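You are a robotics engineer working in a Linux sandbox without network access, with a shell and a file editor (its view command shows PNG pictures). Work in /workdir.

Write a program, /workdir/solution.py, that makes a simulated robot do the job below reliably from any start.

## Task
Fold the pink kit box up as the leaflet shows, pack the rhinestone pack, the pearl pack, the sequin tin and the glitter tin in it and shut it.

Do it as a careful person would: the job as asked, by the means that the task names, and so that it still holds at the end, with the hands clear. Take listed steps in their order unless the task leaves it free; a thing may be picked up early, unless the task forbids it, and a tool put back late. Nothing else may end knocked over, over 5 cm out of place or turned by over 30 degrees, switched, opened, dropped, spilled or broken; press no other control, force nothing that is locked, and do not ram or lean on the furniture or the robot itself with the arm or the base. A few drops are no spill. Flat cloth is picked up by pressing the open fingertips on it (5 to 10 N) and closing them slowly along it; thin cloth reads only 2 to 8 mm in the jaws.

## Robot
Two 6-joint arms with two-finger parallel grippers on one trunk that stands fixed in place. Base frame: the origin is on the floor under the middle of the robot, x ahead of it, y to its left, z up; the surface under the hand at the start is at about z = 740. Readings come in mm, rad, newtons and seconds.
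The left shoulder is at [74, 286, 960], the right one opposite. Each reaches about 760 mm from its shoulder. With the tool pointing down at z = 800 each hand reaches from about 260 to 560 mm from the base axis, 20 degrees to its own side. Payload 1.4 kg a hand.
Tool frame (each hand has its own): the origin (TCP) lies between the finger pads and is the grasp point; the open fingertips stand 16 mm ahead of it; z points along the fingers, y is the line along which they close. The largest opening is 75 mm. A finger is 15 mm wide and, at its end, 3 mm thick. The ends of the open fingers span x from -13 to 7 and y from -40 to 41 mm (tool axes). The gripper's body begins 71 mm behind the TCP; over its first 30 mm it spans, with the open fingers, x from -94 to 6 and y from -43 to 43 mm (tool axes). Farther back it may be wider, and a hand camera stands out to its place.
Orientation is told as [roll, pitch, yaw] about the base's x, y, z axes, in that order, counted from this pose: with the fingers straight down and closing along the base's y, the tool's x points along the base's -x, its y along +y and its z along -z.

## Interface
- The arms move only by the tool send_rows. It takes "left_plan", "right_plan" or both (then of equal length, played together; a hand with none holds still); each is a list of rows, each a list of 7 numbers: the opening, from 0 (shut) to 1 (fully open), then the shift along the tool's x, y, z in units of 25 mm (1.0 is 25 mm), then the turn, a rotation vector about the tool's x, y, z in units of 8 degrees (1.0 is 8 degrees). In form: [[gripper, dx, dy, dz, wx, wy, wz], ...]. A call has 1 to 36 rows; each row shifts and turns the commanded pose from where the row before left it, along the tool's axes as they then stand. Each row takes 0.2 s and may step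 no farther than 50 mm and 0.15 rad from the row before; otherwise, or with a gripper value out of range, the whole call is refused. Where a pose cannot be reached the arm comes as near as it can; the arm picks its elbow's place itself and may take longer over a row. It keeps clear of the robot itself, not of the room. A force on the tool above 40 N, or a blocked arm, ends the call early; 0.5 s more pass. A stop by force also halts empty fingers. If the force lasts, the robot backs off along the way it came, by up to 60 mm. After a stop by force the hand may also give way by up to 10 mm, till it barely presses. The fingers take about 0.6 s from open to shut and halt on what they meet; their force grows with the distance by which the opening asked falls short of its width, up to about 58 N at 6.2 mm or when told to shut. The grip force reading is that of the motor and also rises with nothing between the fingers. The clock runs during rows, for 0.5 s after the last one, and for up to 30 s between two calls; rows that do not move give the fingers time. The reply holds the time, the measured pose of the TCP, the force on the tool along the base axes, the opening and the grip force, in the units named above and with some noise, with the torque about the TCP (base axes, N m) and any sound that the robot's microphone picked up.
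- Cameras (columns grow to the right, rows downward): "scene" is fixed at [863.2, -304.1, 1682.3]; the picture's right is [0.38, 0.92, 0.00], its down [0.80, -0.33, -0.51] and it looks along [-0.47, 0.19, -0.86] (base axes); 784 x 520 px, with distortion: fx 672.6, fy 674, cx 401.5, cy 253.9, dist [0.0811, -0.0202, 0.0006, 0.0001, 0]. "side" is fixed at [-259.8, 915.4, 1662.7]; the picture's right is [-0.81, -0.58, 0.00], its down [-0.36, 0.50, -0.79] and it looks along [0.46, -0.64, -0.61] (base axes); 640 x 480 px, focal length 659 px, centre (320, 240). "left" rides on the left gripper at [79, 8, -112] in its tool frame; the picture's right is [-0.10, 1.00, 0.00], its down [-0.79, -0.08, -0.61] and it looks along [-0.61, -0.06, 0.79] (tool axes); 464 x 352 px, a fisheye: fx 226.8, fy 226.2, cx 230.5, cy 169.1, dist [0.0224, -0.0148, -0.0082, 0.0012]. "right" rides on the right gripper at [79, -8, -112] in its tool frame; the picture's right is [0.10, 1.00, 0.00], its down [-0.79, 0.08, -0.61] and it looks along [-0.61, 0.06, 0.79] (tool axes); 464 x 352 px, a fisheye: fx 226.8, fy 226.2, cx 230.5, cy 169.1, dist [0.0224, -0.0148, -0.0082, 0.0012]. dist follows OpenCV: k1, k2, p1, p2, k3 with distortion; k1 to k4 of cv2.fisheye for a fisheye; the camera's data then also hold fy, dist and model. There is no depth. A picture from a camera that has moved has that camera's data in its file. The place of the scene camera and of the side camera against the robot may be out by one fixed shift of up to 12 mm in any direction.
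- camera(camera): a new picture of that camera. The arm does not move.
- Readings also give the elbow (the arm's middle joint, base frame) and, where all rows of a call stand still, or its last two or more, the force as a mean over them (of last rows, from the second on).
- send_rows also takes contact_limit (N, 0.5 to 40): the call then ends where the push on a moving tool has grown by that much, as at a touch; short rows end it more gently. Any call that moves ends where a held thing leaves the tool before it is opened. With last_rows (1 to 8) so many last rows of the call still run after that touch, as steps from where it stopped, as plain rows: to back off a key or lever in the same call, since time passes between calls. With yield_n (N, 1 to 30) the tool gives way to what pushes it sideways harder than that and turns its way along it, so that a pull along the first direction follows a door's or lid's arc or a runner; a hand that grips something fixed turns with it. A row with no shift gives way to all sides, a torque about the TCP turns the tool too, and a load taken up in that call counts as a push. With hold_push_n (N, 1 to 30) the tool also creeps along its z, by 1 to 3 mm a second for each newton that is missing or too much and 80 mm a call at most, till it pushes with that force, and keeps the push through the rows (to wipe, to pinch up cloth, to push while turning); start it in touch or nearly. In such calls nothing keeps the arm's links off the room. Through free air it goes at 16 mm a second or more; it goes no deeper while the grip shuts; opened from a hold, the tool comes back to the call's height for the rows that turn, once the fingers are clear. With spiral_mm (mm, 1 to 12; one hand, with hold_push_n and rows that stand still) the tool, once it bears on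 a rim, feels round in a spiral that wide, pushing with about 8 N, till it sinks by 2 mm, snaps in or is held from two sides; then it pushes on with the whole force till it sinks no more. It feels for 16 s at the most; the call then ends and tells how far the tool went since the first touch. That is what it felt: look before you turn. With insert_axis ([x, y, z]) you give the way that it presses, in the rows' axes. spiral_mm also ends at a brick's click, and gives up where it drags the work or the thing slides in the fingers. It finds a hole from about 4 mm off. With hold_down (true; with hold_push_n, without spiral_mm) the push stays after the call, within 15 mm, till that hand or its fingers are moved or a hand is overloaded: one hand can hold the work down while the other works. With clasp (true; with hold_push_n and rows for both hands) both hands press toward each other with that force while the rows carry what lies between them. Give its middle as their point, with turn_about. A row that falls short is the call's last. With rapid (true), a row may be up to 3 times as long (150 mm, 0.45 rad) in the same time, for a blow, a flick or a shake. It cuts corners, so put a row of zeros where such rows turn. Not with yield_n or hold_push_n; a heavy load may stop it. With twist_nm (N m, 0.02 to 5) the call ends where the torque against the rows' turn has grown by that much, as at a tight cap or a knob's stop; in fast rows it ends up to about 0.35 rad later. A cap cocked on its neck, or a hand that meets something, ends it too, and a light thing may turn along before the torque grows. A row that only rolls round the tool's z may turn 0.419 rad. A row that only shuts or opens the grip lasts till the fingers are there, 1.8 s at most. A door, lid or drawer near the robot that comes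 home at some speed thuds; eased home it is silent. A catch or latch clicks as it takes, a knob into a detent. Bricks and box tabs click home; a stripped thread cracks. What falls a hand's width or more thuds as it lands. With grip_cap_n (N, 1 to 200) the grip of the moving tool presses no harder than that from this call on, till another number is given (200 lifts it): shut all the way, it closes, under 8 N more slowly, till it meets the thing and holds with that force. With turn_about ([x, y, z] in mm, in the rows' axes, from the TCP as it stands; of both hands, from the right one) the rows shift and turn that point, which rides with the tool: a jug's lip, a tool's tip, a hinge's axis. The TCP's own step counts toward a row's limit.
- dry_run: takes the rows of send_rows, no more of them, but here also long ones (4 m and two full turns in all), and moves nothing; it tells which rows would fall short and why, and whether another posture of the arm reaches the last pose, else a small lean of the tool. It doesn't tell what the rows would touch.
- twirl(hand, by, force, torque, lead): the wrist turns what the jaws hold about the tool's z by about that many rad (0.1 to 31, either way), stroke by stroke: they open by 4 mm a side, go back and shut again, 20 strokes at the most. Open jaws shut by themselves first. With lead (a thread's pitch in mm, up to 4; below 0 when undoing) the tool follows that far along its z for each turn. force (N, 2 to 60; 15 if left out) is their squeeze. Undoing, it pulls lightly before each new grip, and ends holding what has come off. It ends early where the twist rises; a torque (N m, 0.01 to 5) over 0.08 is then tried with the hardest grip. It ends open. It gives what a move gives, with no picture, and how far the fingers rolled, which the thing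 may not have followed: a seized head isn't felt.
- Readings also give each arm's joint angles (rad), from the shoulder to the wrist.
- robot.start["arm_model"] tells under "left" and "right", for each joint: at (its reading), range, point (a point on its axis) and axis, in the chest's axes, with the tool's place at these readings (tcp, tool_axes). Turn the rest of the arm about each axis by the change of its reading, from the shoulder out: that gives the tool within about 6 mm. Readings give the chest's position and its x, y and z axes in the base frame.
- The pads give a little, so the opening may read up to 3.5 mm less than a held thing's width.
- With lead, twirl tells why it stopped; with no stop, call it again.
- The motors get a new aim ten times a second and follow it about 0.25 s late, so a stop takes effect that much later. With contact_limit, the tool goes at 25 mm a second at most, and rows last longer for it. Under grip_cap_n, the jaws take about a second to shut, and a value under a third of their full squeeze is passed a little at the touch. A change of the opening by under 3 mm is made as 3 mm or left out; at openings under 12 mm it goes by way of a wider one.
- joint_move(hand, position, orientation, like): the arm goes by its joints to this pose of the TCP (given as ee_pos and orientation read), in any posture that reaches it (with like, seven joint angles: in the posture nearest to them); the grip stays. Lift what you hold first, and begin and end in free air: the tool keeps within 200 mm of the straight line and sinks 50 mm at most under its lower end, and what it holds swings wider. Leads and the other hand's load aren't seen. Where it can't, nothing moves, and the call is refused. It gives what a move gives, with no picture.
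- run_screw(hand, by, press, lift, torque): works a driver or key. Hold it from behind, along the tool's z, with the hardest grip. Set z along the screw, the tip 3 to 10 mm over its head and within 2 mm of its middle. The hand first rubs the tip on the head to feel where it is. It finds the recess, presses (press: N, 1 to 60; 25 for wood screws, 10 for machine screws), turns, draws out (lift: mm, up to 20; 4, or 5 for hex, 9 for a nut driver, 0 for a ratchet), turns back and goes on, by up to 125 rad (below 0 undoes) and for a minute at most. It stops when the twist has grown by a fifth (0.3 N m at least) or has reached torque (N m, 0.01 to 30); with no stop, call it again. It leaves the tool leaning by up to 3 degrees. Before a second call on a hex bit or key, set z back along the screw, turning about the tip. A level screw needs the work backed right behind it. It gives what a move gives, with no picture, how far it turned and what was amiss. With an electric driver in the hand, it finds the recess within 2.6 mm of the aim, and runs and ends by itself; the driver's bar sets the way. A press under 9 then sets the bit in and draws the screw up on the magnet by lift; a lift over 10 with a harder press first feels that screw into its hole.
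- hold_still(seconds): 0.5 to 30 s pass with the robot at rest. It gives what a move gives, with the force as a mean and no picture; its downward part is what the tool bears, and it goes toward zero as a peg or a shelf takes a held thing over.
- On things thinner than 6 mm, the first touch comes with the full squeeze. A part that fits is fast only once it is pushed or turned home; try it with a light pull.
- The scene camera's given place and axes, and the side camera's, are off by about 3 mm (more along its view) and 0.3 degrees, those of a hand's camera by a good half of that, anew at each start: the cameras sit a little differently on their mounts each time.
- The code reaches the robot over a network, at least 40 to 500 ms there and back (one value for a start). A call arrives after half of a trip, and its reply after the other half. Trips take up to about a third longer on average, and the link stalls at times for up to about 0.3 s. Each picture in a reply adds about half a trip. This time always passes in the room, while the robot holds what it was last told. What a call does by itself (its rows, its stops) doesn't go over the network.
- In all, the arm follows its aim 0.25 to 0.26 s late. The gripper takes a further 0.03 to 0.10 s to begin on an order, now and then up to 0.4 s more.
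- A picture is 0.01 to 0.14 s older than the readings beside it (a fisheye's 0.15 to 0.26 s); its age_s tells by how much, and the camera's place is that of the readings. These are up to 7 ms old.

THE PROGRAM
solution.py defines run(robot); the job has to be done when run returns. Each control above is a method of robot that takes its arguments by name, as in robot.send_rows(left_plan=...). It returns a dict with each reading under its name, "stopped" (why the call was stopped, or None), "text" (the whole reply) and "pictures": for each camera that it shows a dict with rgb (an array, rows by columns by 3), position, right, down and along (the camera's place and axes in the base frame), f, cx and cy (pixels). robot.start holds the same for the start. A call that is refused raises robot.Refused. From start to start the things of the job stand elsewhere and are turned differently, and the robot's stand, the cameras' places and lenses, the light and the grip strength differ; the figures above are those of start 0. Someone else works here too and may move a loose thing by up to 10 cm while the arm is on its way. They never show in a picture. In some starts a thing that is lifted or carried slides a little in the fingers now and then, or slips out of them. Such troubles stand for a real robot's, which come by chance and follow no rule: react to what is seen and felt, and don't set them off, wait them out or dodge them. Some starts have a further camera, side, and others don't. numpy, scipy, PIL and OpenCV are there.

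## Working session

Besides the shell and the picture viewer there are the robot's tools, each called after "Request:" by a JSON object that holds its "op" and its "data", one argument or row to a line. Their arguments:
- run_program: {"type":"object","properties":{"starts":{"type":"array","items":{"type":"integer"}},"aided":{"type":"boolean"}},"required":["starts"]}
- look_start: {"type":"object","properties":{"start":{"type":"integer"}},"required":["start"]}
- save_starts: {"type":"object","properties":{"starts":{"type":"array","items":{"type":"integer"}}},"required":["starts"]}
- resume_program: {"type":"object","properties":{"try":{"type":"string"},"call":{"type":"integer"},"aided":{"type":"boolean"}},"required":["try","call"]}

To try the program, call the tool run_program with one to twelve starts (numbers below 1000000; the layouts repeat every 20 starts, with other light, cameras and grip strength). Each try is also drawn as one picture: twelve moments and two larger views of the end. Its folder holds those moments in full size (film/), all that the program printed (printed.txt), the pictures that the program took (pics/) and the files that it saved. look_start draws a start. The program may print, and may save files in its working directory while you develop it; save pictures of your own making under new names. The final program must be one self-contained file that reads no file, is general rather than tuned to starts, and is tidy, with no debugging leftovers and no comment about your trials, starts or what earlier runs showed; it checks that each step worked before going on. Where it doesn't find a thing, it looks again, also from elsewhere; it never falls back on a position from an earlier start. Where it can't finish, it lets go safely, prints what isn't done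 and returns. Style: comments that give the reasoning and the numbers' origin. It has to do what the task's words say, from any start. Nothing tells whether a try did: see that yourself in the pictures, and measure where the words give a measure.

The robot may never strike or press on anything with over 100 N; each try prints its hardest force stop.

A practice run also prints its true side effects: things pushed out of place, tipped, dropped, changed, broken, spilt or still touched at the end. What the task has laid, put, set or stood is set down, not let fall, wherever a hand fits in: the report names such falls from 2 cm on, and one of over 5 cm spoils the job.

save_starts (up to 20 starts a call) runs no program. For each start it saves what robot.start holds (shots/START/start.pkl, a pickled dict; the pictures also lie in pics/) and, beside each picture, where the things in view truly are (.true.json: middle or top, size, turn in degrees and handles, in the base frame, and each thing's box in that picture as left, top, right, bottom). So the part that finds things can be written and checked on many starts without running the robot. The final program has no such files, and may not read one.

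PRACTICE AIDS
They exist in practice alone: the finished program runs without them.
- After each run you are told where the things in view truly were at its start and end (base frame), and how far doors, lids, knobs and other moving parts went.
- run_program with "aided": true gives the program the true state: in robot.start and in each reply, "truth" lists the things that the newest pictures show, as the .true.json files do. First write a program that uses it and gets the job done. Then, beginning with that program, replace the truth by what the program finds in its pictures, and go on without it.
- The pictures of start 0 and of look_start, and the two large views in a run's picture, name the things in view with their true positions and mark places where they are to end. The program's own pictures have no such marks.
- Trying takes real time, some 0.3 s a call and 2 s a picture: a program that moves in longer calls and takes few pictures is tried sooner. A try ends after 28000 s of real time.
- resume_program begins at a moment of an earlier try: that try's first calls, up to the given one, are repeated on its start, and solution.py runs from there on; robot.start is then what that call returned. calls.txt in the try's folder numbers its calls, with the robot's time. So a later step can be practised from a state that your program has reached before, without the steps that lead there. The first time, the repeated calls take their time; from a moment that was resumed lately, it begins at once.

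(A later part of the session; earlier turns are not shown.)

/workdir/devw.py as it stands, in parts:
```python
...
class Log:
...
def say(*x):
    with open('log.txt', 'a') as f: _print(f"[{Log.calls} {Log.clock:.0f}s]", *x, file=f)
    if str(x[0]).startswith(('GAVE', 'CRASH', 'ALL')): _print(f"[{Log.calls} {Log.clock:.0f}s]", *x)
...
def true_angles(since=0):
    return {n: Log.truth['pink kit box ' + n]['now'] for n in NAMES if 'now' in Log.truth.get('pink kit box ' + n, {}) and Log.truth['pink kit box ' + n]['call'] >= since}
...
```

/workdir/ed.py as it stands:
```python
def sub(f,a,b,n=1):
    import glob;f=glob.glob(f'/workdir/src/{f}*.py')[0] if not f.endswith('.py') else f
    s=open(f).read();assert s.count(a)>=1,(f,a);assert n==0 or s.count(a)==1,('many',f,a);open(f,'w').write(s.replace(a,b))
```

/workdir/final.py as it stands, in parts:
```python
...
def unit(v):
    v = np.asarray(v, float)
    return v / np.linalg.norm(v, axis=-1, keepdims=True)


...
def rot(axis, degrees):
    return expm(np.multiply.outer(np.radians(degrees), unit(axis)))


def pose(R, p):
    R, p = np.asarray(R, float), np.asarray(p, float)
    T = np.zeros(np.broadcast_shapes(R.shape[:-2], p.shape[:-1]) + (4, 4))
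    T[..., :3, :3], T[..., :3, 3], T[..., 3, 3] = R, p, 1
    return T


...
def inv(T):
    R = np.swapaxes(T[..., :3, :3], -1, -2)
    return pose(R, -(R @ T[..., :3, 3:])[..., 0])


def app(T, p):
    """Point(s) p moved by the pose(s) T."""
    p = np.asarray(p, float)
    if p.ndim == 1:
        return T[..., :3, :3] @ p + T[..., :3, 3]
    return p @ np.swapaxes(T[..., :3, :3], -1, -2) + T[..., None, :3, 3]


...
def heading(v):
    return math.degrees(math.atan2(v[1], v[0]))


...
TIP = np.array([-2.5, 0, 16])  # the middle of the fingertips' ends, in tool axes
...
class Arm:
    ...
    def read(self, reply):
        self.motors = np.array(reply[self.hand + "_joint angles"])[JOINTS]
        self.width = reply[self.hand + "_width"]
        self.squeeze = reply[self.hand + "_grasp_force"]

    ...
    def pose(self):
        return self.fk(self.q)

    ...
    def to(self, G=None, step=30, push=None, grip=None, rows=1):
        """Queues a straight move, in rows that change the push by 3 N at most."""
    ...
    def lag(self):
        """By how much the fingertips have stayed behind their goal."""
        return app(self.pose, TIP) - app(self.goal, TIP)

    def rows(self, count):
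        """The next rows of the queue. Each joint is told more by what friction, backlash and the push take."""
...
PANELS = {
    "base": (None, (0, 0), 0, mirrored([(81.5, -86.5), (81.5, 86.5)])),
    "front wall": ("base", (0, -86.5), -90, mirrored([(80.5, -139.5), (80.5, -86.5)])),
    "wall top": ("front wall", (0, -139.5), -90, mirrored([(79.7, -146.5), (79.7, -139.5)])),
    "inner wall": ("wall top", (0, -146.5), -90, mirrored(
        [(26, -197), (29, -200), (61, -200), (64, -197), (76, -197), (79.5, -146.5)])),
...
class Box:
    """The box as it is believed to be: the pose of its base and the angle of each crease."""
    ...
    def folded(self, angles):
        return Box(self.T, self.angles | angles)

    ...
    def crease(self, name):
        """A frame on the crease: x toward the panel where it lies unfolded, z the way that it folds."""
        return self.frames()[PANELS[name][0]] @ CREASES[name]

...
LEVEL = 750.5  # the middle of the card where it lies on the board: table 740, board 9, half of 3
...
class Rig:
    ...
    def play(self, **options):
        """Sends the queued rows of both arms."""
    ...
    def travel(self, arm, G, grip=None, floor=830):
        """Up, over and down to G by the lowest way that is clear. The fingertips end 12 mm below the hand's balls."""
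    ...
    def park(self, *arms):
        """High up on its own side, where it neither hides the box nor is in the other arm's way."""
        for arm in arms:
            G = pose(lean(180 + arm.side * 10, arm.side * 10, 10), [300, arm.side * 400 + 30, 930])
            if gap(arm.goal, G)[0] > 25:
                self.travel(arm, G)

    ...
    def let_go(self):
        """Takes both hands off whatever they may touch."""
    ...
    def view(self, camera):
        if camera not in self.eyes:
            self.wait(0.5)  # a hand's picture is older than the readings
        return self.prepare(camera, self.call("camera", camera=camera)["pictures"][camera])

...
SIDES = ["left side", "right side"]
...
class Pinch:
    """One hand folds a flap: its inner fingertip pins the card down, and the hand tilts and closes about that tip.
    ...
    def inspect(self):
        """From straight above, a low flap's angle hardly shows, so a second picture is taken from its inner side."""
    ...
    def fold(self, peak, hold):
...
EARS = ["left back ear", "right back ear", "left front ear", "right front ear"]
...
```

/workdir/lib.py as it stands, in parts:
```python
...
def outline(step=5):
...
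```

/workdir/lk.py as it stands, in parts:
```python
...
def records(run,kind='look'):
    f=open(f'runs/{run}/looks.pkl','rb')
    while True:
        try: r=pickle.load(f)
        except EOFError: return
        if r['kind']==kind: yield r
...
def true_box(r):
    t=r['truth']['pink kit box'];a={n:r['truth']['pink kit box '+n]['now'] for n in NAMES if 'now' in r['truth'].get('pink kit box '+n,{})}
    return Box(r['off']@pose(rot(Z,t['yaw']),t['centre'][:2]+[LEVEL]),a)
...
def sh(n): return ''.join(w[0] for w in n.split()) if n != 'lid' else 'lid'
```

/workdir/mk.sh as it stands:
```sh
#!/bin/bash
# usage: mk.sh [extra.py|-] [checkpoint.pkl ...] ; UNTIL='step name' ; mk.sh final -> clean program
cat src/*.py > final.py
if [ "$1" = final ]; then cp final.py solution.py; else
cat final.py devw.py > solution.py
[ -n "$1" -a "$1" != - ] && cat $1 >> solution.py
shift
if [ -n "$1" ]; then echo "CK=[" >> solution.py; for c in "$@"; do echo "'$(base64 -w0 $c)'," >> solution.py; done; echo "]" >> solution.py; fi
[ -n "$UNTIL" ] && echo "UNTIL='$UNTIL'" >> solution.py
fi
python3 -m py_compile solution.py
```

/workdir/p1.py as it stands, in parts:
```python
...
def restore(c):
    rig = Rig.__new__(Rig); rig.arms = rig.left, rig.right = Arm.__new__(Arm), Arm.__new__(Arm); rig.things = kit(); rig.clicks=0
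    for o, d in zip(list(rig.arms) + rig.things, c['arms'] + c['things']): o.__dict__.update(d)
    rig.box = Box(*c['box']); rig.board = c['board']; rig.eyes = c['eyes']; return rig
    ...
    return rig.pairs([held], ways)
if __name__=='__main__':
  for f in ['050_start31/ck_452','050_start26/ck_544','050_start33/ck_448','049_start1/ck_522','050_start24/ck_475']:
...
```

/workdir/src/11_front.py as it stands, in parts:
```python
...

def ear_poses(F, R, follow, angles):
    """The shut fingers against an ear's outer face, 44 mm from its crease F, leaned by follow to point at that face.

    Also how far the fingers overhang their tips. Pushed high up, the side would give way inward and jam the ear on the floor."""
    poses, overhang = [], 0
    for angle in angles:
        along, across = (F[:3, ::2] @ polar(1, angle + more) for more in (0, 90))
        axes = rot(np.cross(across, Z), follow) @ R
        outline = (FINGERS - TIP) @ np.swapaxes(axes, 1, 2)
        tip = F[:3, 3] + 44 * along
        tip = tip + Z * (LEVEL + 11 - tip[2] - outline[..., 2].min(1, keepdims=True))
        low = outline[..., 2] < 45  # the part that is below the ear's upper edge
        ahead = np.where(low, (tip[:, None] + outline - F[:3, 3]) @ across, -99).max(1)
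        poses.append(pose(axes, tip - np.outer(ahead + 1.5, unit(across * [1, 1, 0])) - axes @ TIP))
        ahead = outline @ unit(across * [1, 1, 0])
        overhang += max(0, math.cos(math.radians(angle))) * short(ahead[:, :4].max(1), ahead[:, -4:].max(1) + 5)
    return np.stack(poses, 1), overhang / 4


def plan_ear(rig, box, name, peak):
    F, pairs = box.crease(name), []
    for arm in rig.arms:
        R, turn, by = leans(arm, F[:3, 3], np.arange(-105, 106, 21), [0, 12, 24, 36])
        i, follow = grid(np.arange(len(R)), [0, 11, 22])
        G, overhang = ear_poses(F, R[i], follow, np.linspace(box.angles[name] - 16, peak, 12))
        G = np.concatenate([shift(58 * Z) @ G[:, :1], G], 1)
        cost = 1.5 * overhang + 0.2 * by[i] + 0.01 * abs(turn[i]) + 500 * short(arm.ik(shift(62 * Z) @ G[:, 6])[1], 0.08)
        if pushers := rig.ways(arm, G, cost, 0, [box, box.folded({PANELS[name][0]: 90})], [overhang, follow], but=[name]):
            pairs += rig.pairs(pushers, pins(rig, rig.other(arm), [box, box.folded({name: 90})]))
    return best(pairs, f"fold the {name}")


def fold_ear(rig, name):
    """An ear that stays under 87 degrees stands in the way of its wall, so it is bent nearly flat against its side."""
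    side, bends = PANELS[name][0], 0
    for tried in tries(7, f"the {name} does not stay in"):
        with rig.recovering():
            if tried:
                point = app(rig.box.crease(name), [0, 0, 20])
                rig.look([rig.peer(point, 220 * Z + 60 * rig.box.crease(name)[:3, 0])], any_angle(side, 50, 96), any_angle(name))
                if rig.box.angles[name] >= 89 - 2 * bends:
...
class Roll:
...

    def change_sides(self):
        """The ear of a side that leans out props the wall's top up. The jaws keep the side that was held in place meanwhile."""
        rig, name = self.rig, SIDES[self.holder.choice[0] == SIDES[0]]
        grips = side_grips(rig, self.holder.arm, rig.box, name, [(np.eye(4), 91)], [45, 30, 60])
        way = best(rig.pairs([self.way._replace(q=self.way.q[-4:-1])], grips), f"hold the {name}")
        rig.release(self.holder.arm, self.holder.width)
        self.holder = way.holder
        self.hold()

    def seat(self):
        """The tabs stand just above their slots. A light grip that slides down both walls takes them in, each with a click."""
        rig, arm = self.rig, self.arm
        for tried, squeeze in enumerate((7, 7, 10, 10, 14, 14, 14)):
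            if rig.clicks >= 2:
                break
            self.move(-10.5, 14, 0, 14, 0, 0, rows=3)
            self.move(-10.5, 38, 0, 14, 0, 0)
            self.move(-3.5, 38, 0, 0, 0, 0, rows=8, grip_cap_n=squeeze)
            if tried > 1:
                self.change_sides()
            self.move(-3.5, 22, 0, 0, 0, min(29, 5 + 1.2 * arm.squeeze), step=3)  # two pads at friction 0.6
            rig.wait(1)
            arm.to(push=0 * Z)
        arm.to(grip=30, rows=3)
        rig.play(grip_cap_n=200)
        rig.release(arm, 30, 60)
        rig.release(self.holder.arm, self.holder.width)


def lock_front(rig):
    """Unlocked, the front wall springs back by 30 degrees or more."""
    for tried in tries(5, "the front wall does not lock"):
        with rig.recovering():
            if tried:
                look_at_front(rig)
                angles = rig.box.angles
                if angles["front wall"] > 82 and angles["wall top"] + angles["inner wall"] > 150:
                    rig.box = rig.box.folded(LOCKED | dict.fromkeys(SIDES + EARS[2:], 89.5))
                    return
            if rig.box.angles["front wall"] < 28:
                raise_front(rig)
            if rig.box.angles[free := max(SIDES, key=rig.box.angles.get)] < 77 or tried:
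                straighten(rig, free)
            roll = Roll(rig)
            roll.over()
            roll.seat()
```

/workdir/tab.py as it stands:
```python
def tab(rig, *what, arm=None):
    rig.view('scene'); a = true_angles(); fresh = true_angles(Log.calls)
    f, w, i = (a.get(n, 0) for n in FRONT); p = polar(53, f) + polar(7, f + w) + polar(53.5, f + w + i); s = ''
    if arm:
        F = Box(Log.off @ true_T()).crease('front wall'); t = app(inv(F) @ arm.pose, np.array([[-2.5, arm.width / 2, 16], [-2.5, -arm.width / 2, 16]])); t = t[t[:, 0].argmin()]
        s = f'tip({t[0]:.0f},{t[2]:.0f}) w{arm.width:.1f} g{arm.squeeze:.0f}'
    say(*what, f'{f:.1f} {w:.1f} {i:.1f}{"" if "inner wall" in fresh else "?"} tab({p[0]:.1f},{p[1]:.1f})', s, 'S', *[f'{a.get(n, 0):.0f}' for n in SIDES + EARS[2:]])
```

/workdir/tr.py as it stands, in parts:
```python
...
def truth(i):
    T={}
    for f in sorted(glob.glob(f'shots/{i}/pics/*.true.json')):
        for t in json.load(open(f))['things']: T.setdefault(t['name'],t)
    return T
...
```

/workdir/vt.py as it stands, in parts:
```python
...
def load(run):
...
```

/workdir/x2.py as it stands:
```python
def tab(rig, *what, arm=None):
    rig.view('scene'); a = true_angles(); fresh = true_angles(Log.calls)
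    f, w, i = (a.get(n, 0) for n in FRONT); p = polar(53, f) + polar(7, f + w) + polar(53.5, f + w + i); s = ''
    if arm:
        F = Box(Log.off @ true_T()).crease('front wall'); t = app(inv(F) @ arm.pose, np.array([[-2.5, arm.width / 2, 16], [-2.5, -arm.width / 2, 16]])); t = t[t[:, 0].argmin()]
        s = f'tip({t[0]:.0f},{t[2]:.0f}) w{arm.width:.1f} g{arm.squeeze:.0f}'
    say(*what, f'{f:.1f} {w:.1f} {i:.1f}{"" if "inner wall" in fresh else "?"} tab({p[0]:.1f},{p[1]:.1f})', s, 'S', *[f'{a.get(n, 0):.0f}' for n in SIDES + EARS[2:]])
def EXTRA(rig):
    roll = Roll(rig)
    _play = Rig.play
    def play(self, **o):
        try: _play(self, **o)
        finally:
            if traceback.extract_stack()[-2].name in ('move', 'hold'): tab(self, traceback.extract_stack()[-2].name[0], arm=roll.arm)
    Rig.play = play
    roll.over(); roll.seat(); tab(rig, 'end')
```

```bash
cd /workdir; cat > ea.py <<'E'
"""ea.py run...: ear pushes in the ear's crease frame (angle, radius, height above board; lag)"""
exec(open('lk.py').read())
for run in sys.argv[1:]:
    R=pickle.load(open(f'runs/{run}/rows.pkl','rb'));L=list(records(run));last=None
    for c,ctl,st,t,A in R:
        if st[1]!='fold_ear' or ctl!='send_rows': continue
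        l=[l for l in L if l['call']<c][-1];b=true_box(l)
        def near(a): return min((np.linalg.norm(app(a['pose'],TIP)-b.crease(n)[:3,3]),n) for n in EARS)
        a=min(A,key=lambda a:near(a)[0]+100*(a['push'][2]<-10));d,n=near(a)
        if d>62 or app(a['pose'],TIP)[2]>LEVEL+35: continue
        F=b.crease(n);p,g=(app(inv(F)@a[k],TIP) for k in('pose','goal'));h=A[1] if a is A[0] else A[0]
        if l['n']!=last: print(f"\n{run} L{l['n']} {sh(n)} side{b.angles[PANELS[n][0]]:.0f} ear{b.angles.get(n,0):.0f} lean{np.degrees(np.arccos(-a['pose'][2,2])):.0f}",end=' ');last=l['n']
        print(f"[{heading(p[::2]):.0f}/{heading(g[::2]):.0f} r{np.linalg.norm(p[::2]):.0f} z{app(a['pose'],TIP)[2]-LEVEL:.0f} F{np.linalg.norm(a['f'][:2]):.0f},{a['f'][2]:.0f} h{np.linalg.norm((app(h['pose'],TIP)-app(h['goal'],TIP))[:2]):.0f}]",end='')
E
python3 ea.py 050_start24 050_start26 050_start31 050_start33 | grep "be " | cut -c5-
```

```text
start24 L41 lbe side82 ear-1 lean22 [38/40 r46 z15 F5,-0 h2][20/154 r16 z21 F12,5 h1]
start24 L42 lbe side76 ear83 lean23 [105/101 r43 z17 F3,2 h2][157/157 r45 z15 F6,2 h2]
start24 L43 rbe side82 ear-0 lean23 [61/59 r49 z13 F4,-1 h2][148/151 r44 z15 F5,2 h2]
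start26 L44 lbe side82 ear0 lean9 [13/28 r49 z9 F5,-0 h4][164/147 r28 z14 F6,4 h3]
start26 L45 lbe side83 ear0 lean19 [22/44 r42 z9 F6,1 h3][169/157 r38 z16 F5,2 h2]
start26 L46 lbe side83 ear7 lean31 [38/57 r38 z12 F8,6 h4][-20/162 r24 z29 F15,9 h4]
start26 L47 lbe side83 ear24 lean20 [30/59 r37 z11 F8,5 h2]
start26 L48 lbe side83 ear25 lean32 [75/71 r46 z15 F2,1 h3][162/164 r47 z14 F3,-2 h3]
start26 L49 rbe side82 ear-0 lean22 [56/54 r41 z13 F3,-1 h2][146/142 r44 z15 F2,1 h2]
start26 L50 rbe side70 ear87 lean26 [106/101 r37 z14 F5,-3 h3][161/162 r42 z10 F3,0 h3]
start31 L38 lbe side83 ear0 lean22 [41/43 r44 z12 F4,1 h3][0/149 r27 z26 F13,5 h3]
start31 L39 lbe side83 ear22 lean21 [44/53 r42 z10 F4,2 h4][150/152 r45 z13 F6,1 h3]
start31 L42 rbe side80 ear-0 lean26 [57/53 r47 z11 F5,-2 h3][154/155 r43 z11 F3,1 h3]
start33 L41 lbe side80 ear-1 lean11 [52/52 r45 z12 F4,1 h3][148/153 r44 z13 F1,-1 h3]
start33 L42 rbe side84 ear-0 lean22 [57/57 r47 z11 F3,-0 h5][142/140 r43 z14 F5,1 h5]
```

```bash
cd /workdir && cat > p3.py <<'E'
exec(open('p1.py').read().split("if __name__")[0])
rig=restore(pickle.load(open('runs/050_start33/ck_371.pkl','rb')))
src=open('src/11_front.py').read()
a=src.index('def ear_poses'); b=src.index('def fold_ear(')
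def variant(m,tilts,fol,w):
    exec(src[a:b].replace('.max(1) + 5)',f'.max(1) + {m})').replace('[0, 12, 24, 36])',f'{tilts})').replace('[0, 11, 22]',f'{fol}').replace('1.5 * overhang',f'{w} * overhang'),globals())
for v in ((9,[0,12,24,36],[0,11,22],1.5),(9,[0,12,24,36],[0,11,22,33],1.5),(9,[0,12,24,36,45],[0,11,22,33],3)):
  variant(*v);print(v)
  for n in EARS:
    s=''
    for x,y,yaw in ((370,70,0),(385,150,0),(400,80,0),(430,80,0),(430,170,0),(400,80,30)):
        box=Box(pose(rot(Z,yaw),[x,y,LEVEL]),dict.fromkeys(SIDES,86));rig.board=box.T.copy()
        try: w=plan_ear(rig,box,n,162);s+=f' {w.arm.hand[0]}{w.score:3.0f} o{w.choice[0]:2.0f} f{w.choice[1]:2d} |'
        except Failed: s+='     none     |'
    print(f'{sh(n):4}',s,flush=True)
E
time python3 p3.py
```

```text
(9, [0, 12, 24, 36], [0, 11, 22], 1.5)
lbe   l 23 o12 f22 | l 20 o 5 f22 | l 14 o 9 f22 | l  9 o 2 f22 | l  9 o 4 f22 | l 19 o 9 f22 |
rbe   l 21 o11 f11 | l 22 o12 f11 | l 21 o12 f11 | l 26 o14 f11 | l 26 o15 f11 | l 18 o 8 f11 |
lfe   r 15 o 3 f22 | r  9 o 4 f22 | r  7 o 2 f22 | r  4 o 1 f22 | r  4 o 1 f22 | r 11 o 2 f22 |
rfe   r 23 o11 f22 | r 34 o16 f11 | r 32 o15 f11 | r 39 o15 f11 | r 40 o21 f11 | l 39 o19 f11 |
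(9, [0, 12, 24, 36], [0, 11, 22, 33], 1.5)
lbe   l 23 o12 f22 | l 20 o 5 f22 | l 13 o 5 f33 | l  8 o 1 f33 | l  9 o 4 f22 | l 18 o 5 f33 |
rbe   l 21 o11 f11 | l 22 o12 f11 | l 21 o12 f11 | l 26 o14 f11 | l 26 o15 f11 | l 18 o 8 f11 |
lfe   r 11 o 2 f33 | r  9 o 4 f22 | r  4 o 1 f33 | r  4 o 1 f33 | r  4 o 1 f22 | r 11 o 2 f22 |
rfe   r 23 o11 f22 | r 34 o16 f11 | r 32 o15 f11 | r 39 o15 f11 | r 40 o21 f11 | l 39 o19 f11 |
(9, [0, 12, 24, 36, 45], [0, 11, 22, 33], 3)
lbe   l 38 o 8 f33 | l 27 o 5 f22 | l 17 o 1 f33 | l 10 o 1 f33 | l 15 o 0 f22 | l 26 o 5 f33 |
rbe   l 37 o10 f11 | l 36 o 8 f11 | l 38 o10 f11 | l 46 o13 f11 | l 45 o11 f11 | l 27 o 6 f22 |
lfe   r 14 o 2 f33 | r 10 o 1 f22 | r  5 o 1 f33 | r  4 o 0 f33 | r  5 o 1 f22 | r 12 o 1 f22 |
rfe   r 40 o11 f22 | r 53 o10 f11 | r 51 o11 f 0 | r 61 o13 f11 | r 72 o21 f11 | l 67 o19 f11 |
real	4m18.040s
user	4m7.970s
sys	0m9.189s
```

```bash
cd /workdir && cat tab.py > x4.py; cat >> x4.py <<'E'
def EXTRA(rig):
    name = 'left side'
    Pinch(rig, name).inspect(); Pinch(rig, name).fold(155, 9)
    rig.box = rig.box.folded({'left back ear': -6, 'left front ear': -6}); Pinch(rig, name).inspect()
    name = 'left back ear'; way = plan_ear(rig, rig.box, name, 162); arm, holder = way.arm, way.holder.arm
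    say('plan', way.score, way.choice, 'pin', app(inv(rig.box.T), app(way.holder.poses[2], TIP)).round(), 'axes', (rig.box.T[:3, :3].T @ way.poses[3][:3, :3]).T.round(2).tolist())
    rig.park(arm); rig.travel(holder, way.holder.poses[0], 0)
    holder.to(way.holder.poses[1], 15).to(way.holder.poses[2], 4, -3 * Z).to(push=-16 * Z); rig.play()
    rig.travel(arm, way.poses[0], 0); F = rig.box.crease(name); arm.to(way.poses[1], 12).to()
    for i, force in enumerate(np.linspace(1.6, 0.4, 11), 2):
        arm.to(way.poses[i], 6, force * unit((app(way.poses[i], TIP) - app(way.poses[i - 1], TIP)) * [1, 1, 0])); rig.play()
        if i in (4, 6): rig.view('left')
        rig.view('scene'); a = true_angles(); t = Log.truth['pink kit box']; p, g = (app(inv(F) @ T, TIP) for T in (arm.pose, arm.goal))
        say(i, *[f'{sh(n)}{a.get(n, 0):.0f}' for n in ('left side', name, 'back wall', 'front wall')], t['tilt'], t['centre'], t['yaw'], f'{heading(p[::2]):.0f}/{heading(g[::2]):.0f} r{np.linalg.norm(p[::2]):.0f} z{app(arm.pose, TIP)[2] - LEVEL:.0f}', np.round(Log.rows[-1][4][arm.side < 0]['f']))
        if np.linalg.norm(arm.lag()) > 45: break
    rig.let_go()
E
./mk.sh x4.py runs/050_start33/ck_371.pkl
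```

```text
(no output)
```

Request:
{"op": "resume_program", "data": {
  "try": "050_start33",
  "call": 371,
  "aided": true
}}

```text
start 33: the program ran to its end; ended at 746 s after 49 calls; force stops 0; side effects: none; picture: runs/057_start33/film.png
truly, at the start (base frame, mm): pink kit box middle [482.0, 85.0, 750.0], turned -1.0 degrees; rhinestone pack middle [495.0, -371.0, 754.0], turned 96.0 degrees; pink kit box inside top [482.0, 87.0, 752.0], turned -1.0 degrees; pearl pack middle [601.0, -332.0, 758.0], turned -74.0 degrees; sequin tin middle [356.0, -104.0, 758.0], turned -71.0 degrees; glitter tin middle [622.0, -206.0, 758.0], turned 113.0 degrees; pink kit box left side middle [374.0, 87.0, 750.0], turned to -0.0 degrees (shut 90.0, open 0.0); pink kit box left front ear middle [372.0, -25.0, 750.0], turned to -0.0 degrees (shut 90.0, open 0.0); pink kit box left back ear middle [376.0, 200.0, 750.0], turned to 0.0 degrees (shut 90.0, open 0.0); teal project board middle [482.0, 87.0, 744.0], turned -91.0 degrees; pink kit box front wall middle [480.0, -28.0, 750.0], turned to -0.0 degrees (shut 90.0, open 0.0); pink kit box wall top middle [479.0, -58.0, 750.0], turned to -0.0 degrees (shut 90.0, open 0.0); pink kit box inner wall middle [478.0, -87.0, 750.0], turned to 0.0 degrees (shut 90.0, open 0.0); pink kit box back wall middle [484.0, 198.0, 750.0], turned to -0.0 degrees (shut 90.0, open 0.0); pink kit box left lid wing middle [389.0, 312.0, 750.0], turned to 0.0 degrees (shut 90.0, open 0.0); pink kit box right side middle [590.0, 83.0, 750.0], turned to -0.0 degrees (shut 90.0, open 0.0)
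truly, at the end (base frame, mm): pink kit box middle [402.0, 125.0, 751.0], turned -6.0 degrees; rhinestone pack middle [495.0, -371.0, 754.0], turned 96.0 degrees; pink kit box inside top [402.0, 127.0, 752.0], turned -6.0 degrees; pearl pack middle [601.0, -332.0, 758.0], turned -74.0 degrees; sequin tin middle [356.0, -104.0, 758.0], turned -71.0 degrees; glitter tin middle [622.0, -206.0, 758.0], turned 113.0 degrees; pink kit box left back ear middle [338.0, 243.0, 778.0], turned to 19.2 degrees (shut 90.0, open 0.0); pink kit box left front ear middle [307.0, 21.0, 777.0], turned to -1.0 degrees (shut 90.0, open 0.0); pink kit box inner wall middle [385.0, -47.0, 750.0], turned to 0.0 degrees (shut 90.0, open 0.0); pink kit box wall top middle [388.0, -18.0, 750.0], turned to -0.0 degrees (shut 90.0, open 0.0); pink kit box back wall middle [413.0, 238.0, 751.0], turned to -0.2 degrees (shut 90.0, open 0.0); pink kit box front wall middle [391.0, 12.0, 751.0], turned to 0.0 degrees (shut 90.0, open 0.0); pink kit box left side middle [318.0, 133.0, 777.0], turned to 84.5 degrees (shut 90.0, open 0.0); pink kit box left lid wing middle [326.0, 358.0, 751.0], turned to 0.0 degrees (shut 90.0, open 0.0); pink kit box lid middle [423.0, 345.0, 750.0], turned to 0.1 degrees (shut 90.0, open 0.0); pink kit box right front ear middle [475.0, 5.0, 777.0], turned to -0.3 degrees (shut 90.0, open 0.0)
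truly, parts that move: pink kit box left side turns from 90 (shut) to 0 (open) degrees: -0 at the start, -0 to 141.9 on the way, 84.5 at the end; pink kit box left front ear turns from 90 (shut) to 0 (open) degrees: -0 at the start, -15 to 0.5 on the way, -1 at the end; pink kit box left back ear turns from 90 (shut) to 0 (open) degrees: 0 at the start, -14.9 to 38.7 on the way, 19.2 at the end; pink kit box front wall turns from 90 (shut) to 0 (open) degrees: -0 at the start, -0.1 to 1.9 on the way, 0 at the end; pink kit box wall top turns from 90 (shut) to 0 (open) degrees: -0 at the start, -0.3 to 1.4 on the way, -0 at the end; pink kit box inner wall turns from 90 (shut) to 0 (open) degrees: 0 at the start, 0 to 1.4 on the way, 0 at the end; pink kit box back wall turns from 90 (shut) to 0 (open) degrees: -0 at the start, -12.6 to 0.2 on the way, -0.2 at the end; pink kit box left lid wing turns from 90 (shut) to 0 (open) degrees: 0 at the start, 0 to 0 on the way, 0 at the end
```

```bash
cd /workdir; cut -d']' -f2- $(ls -d runs/*_start33 | tail -1)/log.txt | cut -c1-220
```

```text
 L42 inspect (378,143,2) e(-0,-0,-0) ls=78/80
  pinch ls l y-55 f-1 r0 t32: 78>155 g 0,3,4,4
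 L43 inspect (378,143,1) e(-1,0,0) ls=85/84
 plan 21.694463897078542 [np.float64(4.675662588067262), np.int64(22)] pin [ -55. -175.    2.] axes [[-0.03, 0.95, -0.31], [0.92, 0.15, 0.36], [0.39, -0.28, -0.88]]
 2 ls84 lbe4 bw0 fw-0 0 [379.0, 136.0, 751.0] 1.0 2/-11 r45 z17 [ 1. -1. -0.]
 3 ls85 lbe13 bw-0 fw-0 0 [379.0, 136.0, 751.0] 1.0 11/3 r45 z15 [-5.  0.  2.]
 4 ls88 lbe19 bw-0 fw-0 0 [380.0, 136.0, 751.0] 1.0 19/15 r46 z14 [-3. -0. -0.]
 5 ls92 lbe30 bw-0 fw-0 0 [380.0, 136.0, 751.0] 1.0 30/30 r46 z14 [-2. -1. -1.]
 6 ls97 lbe37 bw-3 fw1 1 [380.0, 136.0, 752.0] 1.0 39/47 r43 z13 [-5. -0.  2.]
 7 ls103 lbe38 bw-9 fw2 2 [381.0, 136.0, 754.0] 1.0 42/67 r42 z13 [-6.  8.  7.]
 LAG [-17.  25.  -1.] [-2. -4. -1.] EXTRA<run<<module> 
 8 ls107 lbe38 bw-13 fw2 3 [381.0, 135.0, 755.0] 1.0 41/84 r41 z15 [-7. 13. 10.]
 LAG [-21.  40.   2.] [-2. -4. -1.] EXTRA<run<<module> 
 9 ls107 lbe39 bw-12 fw2 3 [382.0, 135.0, 755.0] 1.0 36/101 r40 z17 [-5. 16. 13.]
 LAG [-23.  54.   5.] [-2. -4. -1.] EXTRA<run<<module> 
 10 ls105 lbe39 bw-10 fw2 2 [382.0, 134.0, 754.0] 1.0 27/119 r37 z20 [-5. 16. 11.]
```

```bash
cd /workdir; python3 - <<'E'
from ed import sub
sub('11','''        tip = tip + Z * (LEVEL + 11 - tip[2]''','''        height = np.interp(angle, [0, 55, 90, 130], [8, 22, 22, 11])  # a finger that does not rise drags the ear down
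        tip = tip + Z * (LEVEL + height - tip[2]''')
sub('11','''        low = outline[..., 2] < 45 ''','''        low = outline[..., 2] - outline[..., 2].min(1, keepdims=True) < 56 - height ''')
E
sed -i 's/Pinch(rig, name).fold(155, 9)/Pinch(rig, name).fold(158, 9)/' x4.py; ./mk.sh x4.py runs/050_start33/ck_371.pkl
```

```text
(no output)
```

Request:
{"op": "resume_program", "data": {
  "try": "050_start33",
  "call": 371,
  "aided": true
}}

```text
start 33: the program ran to its end; ended at 751 s after 53 calls; force stops 0; side effects: none; picture: runs/058_start33/film.png
truly, at the start (base frame, mm): pink kit box middle [482.0, 85.0, 750.0], turned -1.0 degrees; rhinestone pack middle [495.0, -371.0, 754.0], turned 96.0 degrees; pink kit box inside top [482.0, 87.0, 752.0], turned -1.0 degrees; pearl pack middle [601.0, -332.0, 758.0], turned -74.0 degrees; sequin tin middle [356.0, -104.0, 758.0], turned -71.0 degrees; glitter tin middle [622.0, -206.0, 758.0], turned 113.0 degrees; pink kit box left side middle [374.0, 87.0, 750.0], turned to -0.0 degrees (shut 90.0, open 0.0); pink kit box left front ear middle [372.0, -25.0, 750.0], turned to -0.0 degrees (shut 90.0, open 0.0); pink kit box left back ear middle [376.0, 200.0, 750.0], turned to 0.0 degrees (shut 90.0, open 0.0); teal project board middle [482.0, 87.0, 744.0], turned -91.0 degrees; pink kit box front wall middle [480.0, -28.0, 750.0], turned to -0.0 degrees (shut 90.0, open 0.0); pink kit box wall top middle [479.0, -58.0, 750.0], turned to -0.0 degrees (shut 90.0, open 0.0); pink kit box inner wall middle [478.0, -87.0, 750.0], turned to 0.0 degrees (shut 90.0, open 0.0); pink kit box back wall middle [484.0, 198.0, 750.0], turned to -0.0 degrees (shut 90.0, open 0.0); pink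 kit box left lid wing middle [389.0, 312.0, 750.0], turned to 0.0 degrees (shut 90.0, open 0.0); pink kit box right side middle [590.0, 83.0, 750.0], turned to -0.0 degrees (shut 90.0, open 0.0)
truly, at the end (base frame, mm): pink kit box middle [380.0, 137.0, 751.0], turned 1.0 degrees; rhinestone pack middle [495.0, -371.0, 754.0], turned 96.0 degrees; pink kit box inside top [380.0, 138.0, 752.0], turned 1.0 degrees; pearl pack middle [601.0, -332.0, 758.0], turned -74.0 degrees; sequin tin middle [356.0, -104.0, 758.0], turned -71.0 degrees; glitter tin middle [622.0, -206.0, 758.0], turned 113.0 degrees; pink kit box left back ear middle [317.0, 220.0, 785.0], turned to 87.1 degrees (shut 90.0, open 0.0); pink kit box inner wall middle [383.0, -36.0, 750.0], turned to 0.1 degrees (shut 90.0, open 0.0); pink kit box wall top middle [383.0, -7.0, 751.0], turned to -0.2 degrees (shut 90.0, open 0.0); pink kit box front wall middle [382.0, 23.0, 751.0], turned to 0.0 degrees (shut 90.0, open 0.0); pink kit box back wall middle [378.0, 250.0, 751.0], turned to -0.1 degrees (shut 90.0, open 0.0); pink kit box left side middle [291.0, 135.0, 776.0], turned to 72.5 degrees (shut 90.0, open 0.0); pink kit box right front ear middle [467.0, 26.0, 777.0], turned to -0.3 degrees (shut 90.0, open 0.0); pink kit box left front ear middle [293.0, 22.0, 776.0], turned to 0.5 degrees (shut 90.0, open 0.0); pink kit box right back ear middle [462.0, 251.0, 777.0], turned to -0.3 degrees (shut 90.0, open 0.0); pink kit box right side middle [464.0, 138.0, 777.0], turned to 83.8 degrees (shut 90.0, open 0.0)
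truly, parts that move: pink kit box left side turns from 90 (shut) to 0 (open) degrees: -0 at the start, -0 to 141.2 on the way, 72.5 at the end; pink kit box left front ear turns from 90 (shut) to 0 (open) degrees: -0 at the start, -13.6 to 0.5 on the way, 0.5 at the end; pink kit box left back ear turns from 90 (shut) to 0 (open) degrees: 0 at the start, -13.6 to 157.3 on the way, 87.1 at the end; pink kit box front wall turns from 90 (shut) to 0 (open) degrees: -0 at the start, -0 to 1.7 on the way, 0 at the end; pink kit box wall top turns from 90 (shut) to 0 (open) degrees: -0 at the start, -0.3 to 0.7 on the way, -0.2 at the end; pink kit box inner wall turns from 90 (shut) to 0 (open) degrees: 0 at the start, 0 to 0.6 on the way, 0.1 at the end; pink kit box back wall turns from 90 (shut) to 0 (open) degrees: -0 at the start, -3.4 to 0.2 on the way, -0.1 at the end; pink kit box left lid wing turns from 90 (shut) to 0 (open) degrees: 0 at the start, 0 to 0 on the way, 0 at the end
```

```bash
cd /workdir; cut -d']' -f2- $(ls -d runs/*_start33 | tail -1)/log.txt | cut -c1-220
```

```text
 L42 inspect (378,143,2) e(-0,-0,-0) ls=78/80
  pinch ls l y-55 f-1 r0 t32: 78>158 g 0,4,4,4
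 L43 inspect (378,143,1) e(-0,-1,0) ls=84/84
 plan 21.705786930302803 [np.float64(4.680203782611247), np.int64(22)] pin [   0. -175.    2.] axes [[-0.03, 0.95, -0.31], [0.92, 0.15, 0.36], [0.39, -0.28, -0.88]]
 2 ls84 lbe3 bw0 fw-0 0 [379.0, 137.0, 750.0] 1.0 0/-11 r45 z16 [-1. -1.  2.]
 3 ls84 lbe13 bw-0 fw-0 0 [379.0, 137.0, 751.0] 1.0 10/2 r46 z17 [-1. -1. -3.]
 4 ls87 lbe19 bw-0 fw0 0 [379.0, 137.0, 751.0] 1.0 18/16 r46 z18 [-2. -1.  1.]
 5 ls91 lbe32 bw-2 fw0 1 [380.0, 137.0, 753.0] 1.0 32/33 r46 z22 [-3. -1. -1.]
 6 ls94 lbe48 bw-2 fw1 2 [380.0, 136.0, 755.0] 1.0 49/51 r44 z25 [-3. -0. -1.]
 7 ls94 lbe64 bw-3 fw2 2 [380.0, 136.0, 753.0] 1.0 59/68 r41 z22 [-3.  1.  1.]
 8 ls92 lbe86 bw-2 fw1 1 [380.0, 136.0, 752.0] 1.0 76/84 r36 z21 [-3.  3.  1.]
 9 ls92 lbe105 bw0 fw-0 0 [380.0, 136.0, 750.0] 1.0 89/101 r32 z19 [-6.  6.  3.]
 10 ls92 lbe128 bw0 fw-0 0 [380.0, 136.0, 750.0] 1.0 113/119 r30 z17 [-2.  2.  2.]
 11 ls83 lbe141 bw0 fw-0 0 [380.0, 136.0, 750.0] 1.0 137/137 r43 z14 [-3.  2.  1.]
 12 ls81 lbe157 bw0 fw-0 0 [380.0, 136.0, 750.0] 1.0 155/156 r44 z13 [-3.  2.  2.]
```

```bash
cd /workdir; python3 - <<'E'
import re
s=open('/workdir/src/11_front.py').read()
a=s.index('    def change_sides(self):'); b=s.index('    def seat(self):')
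s=s[:a]+s[b:]
s=s.replace('''            if tried > 1:
                self.change_sides()
''','')
s=s.replace("for tried, squeeze in enumerate((7, 7, 10, 10, 14, 14, 14)):","for squeeze in (10, 7, 10, 14):")
open('/workdir/src/11_front.py','w').write(s)
E
sed -i 's/^    roll = Roll(rig)$/    straighten(rig, "right side"); rig.box = rig.box.folded({"right side": 84, "left side": 81}); roll = Roll(rig)/' x2.py
./mk.sh x2.py runs/050_start33/ck_448.pkl
```

```text
(no output)
```

Request:
{"op": "resume_program", "data": {
  "try": "050_start33",
  "call": 448,
  "aided": true
}}

```text
start 33: the program ran to its end; ended at 1027 s after 47 calls; force stops 0; side effects: none; picture: runs/059_start33/film.png
truly, at the start (base frame, mm): pink kit box middle [482.0, 85.0, 750.0], turned -1.0 degrees; rhinestone pack middle [495.0, -371.0, 754.0], turned 96.0 degrees; pink kit box inside top [482.0, 87.0, 752.0], turned -1.0 degrees; pearl pack middle [601.0, -332.0, 758.0], turned -74.0 degrees; sequin tin middle [356.0, -104.0, 758.0], turned -71.0 degrees; glitter tin middle [622.0, -206.0, 758.0], turned 113.0 degrees; pink kit box left side middle [374.0, 87.0, 750.0], turned to -0.0 degrees (shut 90.0, open 0.0); pink kit box left front ear middle [372.0, -25.0, 750.0], turned to -0.0 degrees (shut 90.0, open 0.0); pink kit box left back ear middle [376.0, 200.0, 750.0], turned to 0.0 degrees (shut 90.0, open 0.0); teal project board middle [482.0, 87.0, 744.0], turned -91.0 degrees; pink kit box front wall middle [480.0, -28.0, 750.0], turned to -0.0 degrees (shut 90.0, open 0.0); pink kit box wall top middle [479.0, -58.0, 750.0], turned to -0.0 degrees (shut 90.0, open 0.0); pink kit box inner wall middle [478.0, -87.0, 750.0], turned to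 0.0 degrees (shut 90.0, open 0.0); pink kit box back wall middle [484.0, 198.0, 750.0], turned to -0.0 degrees (shut 90.0, open 0.0); pink kit box left lid wing middle [389.0, 312.0, 750.0], turned to 0.0 degrees (shut 90.0, open 0.0); pink kit box right side middle [590.0, 83.0, 750.0], turned to -0.0 degrees (shut 90.0, open 0.0)
truly, at the end (base frame, mm): pink kit box middle [383.0, 149.0, 751.0], turned 7.0 degrees; rhinestone pack middle [495.0, -371.0, 754.0], turned 96.0 degrees; pink kit box inside top [383.0, 151.0, 752.0], turned 7.0 degrees; pearl pack middle [601.0, -332.0, 758.0], turned -74.0 degrees; sequin tin middle [356.0, -104.0, 758.0], turned -71.0 degrees; glitter tin middle [622.0, -206.0, 758.0], turned 113.0 degrees; pink kit box lid flap middle [346.0, 472.0, 751.0], turned to 0.0 degrees (shut 90.0, open 0.0); pink kit box left lid wing middle [260.0, 361.0, 751.0], turned to 0.0 degrees (shut 90.0, open 0.0); pink kit box lid middle [358.0, 369.0, 750.0], turned to 0.0 degrees (shut 90.0, open 0.0); pink kit box right lid wing middle [454.0, 383.0, 751.0], turned to 0.6 degrees (shut 90.0, open 0.0); pink kit box left back ear middle [322.0, 225.0, 777.0], turned to 92.1 degrees (shut 90.0, open 0.0); pink kit box back wall middle [370.0, 262.0, 751.0], turned to -0.1 degrees (shut 90.0, open 0.0); pink kit box right back ear middle [426.0, 238.0, 778.0], turned to 89.1 degrees (shut 90.0, open 0.0); pink kit box left side middle [302.0, 140.0, 777.0], turned to 90.2 degrees (shut 90.0, open 0.0); pink kit box right side middle [464.0, 158.0, 777.0], turned to 88.7 degrees (shut 90.0, open 0.0); pink kit box wall top middle [392.0, 66.0, 804.0], turned to 80.1 degrees (shut 90.0, open 0.0)
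truly, parts that move: pink kit box left side turns from 90 (shut) to 0 (open) degrees: -0 at the start, -0 to 91.9 on the way, 90.2 at the end; pink kit box left front ear turns from 90 (shut) to 0 (open) degrees: -0 at the start, -0 to 106.6 on the way, 89.6 at the end; pink kit box left back ear turns from 90 (shut) to 0 (open) degrees: 0 at the start, 0 to 92.1 on the way, 92.1 at the end; pink kit box front wall turns from 90 (shut) to 0 (open) degrees: -0 at the start, -0 to 91.1 on the way, 89.6 at the end; pink kit box wall top turns from 90 (shut) to 0 (open) degrees: -0 at the start, -0 to 96.8 on the way, 80.1 at the end; pink kit box inner wall turns from 90 (shut) to 0 (open) degrees: 0 at the start, 0 to 111.1 on the way, 99 at the end; pink kit box back wall turns from 90 (shut) to 0 (open) degrees: -0 at the start, -0.1 to 0.2 on the way, -0.1 at the end; pink kit box left lid wing turns from 90 (shut) to 0 (open) degrees: 0 at the start, 0 to 0 on the way, 0 at the end
[489 1011s] GAVE UP stopped in row 10 (right hand): the arm was blocked; the commanded pose is now the measured one
```

```bash
cd /workdir; cut -d']' -f2- $(ls -d runs/*_start33 | tail -1)/log.txt | cut -c1-90
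```

```text
  plan straighten: l 3 right side
  plan __init__: r 6 -1 10 left side
 h 49.5 2.2 13.8? tab(60.9,94.5) tip(427,161) w0.0 g42 S 92 84 95 97
 m 90.6 7.4 20.9 tab(-27.4,106.8) tip(-10,84) w64.9 g0 S 92 84 95 97
 m 91.0 17.8 32.3 tab(-44.8,93.2) tip(-20,78) w64.7 g0 S 91 84 105 98
 m 91.1 59.4 32.0 tab(-60.6,54.1) tip(-30,57) w64.8 g0 S 90 84 107 99
 m 90.9 61.7 36.2 tab(-59.9,48.0) tip(-29,54) w54.3 g0 S 90 85 104 99
 m 90.9 60.7 43.2 tab(-58.7,42.7) tip(-29,51) w54.3 g0 S 90 86 103 98
 LAG [-3.  4. -5.] [ -3.  -3. -25.] play<move<over 
 m 88.6 96.5 54.7 tab(-32.6,6.1) tip(-25,18) w54.6 g1 S 90 90 90 90
 LAG [-2.  3. -5.] [-10.  -1. -30.] play<move<over 
 m 88.8 96.4 61.1 tab(-27.4,3.4) tip(-26,1) w36.0 g1 S 90 90 90 90
 m 88.8 96.5 61.0 tab(-27.4,3.4) tip(-26,0) w29.9 g0 S 90 90 90 90
 m 89.7 69.7 107.2 tab(-9.4,2.1) tip(-16,1) w18.5 g24 S 90 88 90 90
 m 89.9 71.4 108.8 tab(-6.4,1.7) tip(-8,3) w8.5 g46 S 90 88 90 90
 m 89.8 69.7 107.7 tab(-9.0,2.0) tip(-9,16) w13.6 g0 S 90 88 90 90
 m 89.8 69.8 107.6 tab(-9.0,2.0) tip(-10,33) w13.6 g0 S 91 88 90 90
 m 90.0 68.9 111.1 tab(-6.5,2.0) tip(-8,35) w8.9 g19 S 91 88 90 90
 STOP stopped in row 10 (right hand): the arm was blocked; the commanded pose is now the m
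 heard click, click
 m 89.6 80.5 99.9 tab(-6.5,0.7) tip(-9,31) w9.1 g20 S 90 89 90 90
 GAVE UP stopped in row 10 (right hand): the arm was blocked; the commanded pose is now th
 MARK end true: fw90 wt80 iw99 ls90 lfe90 lbe92 rs89 rfe90 rbe89
```

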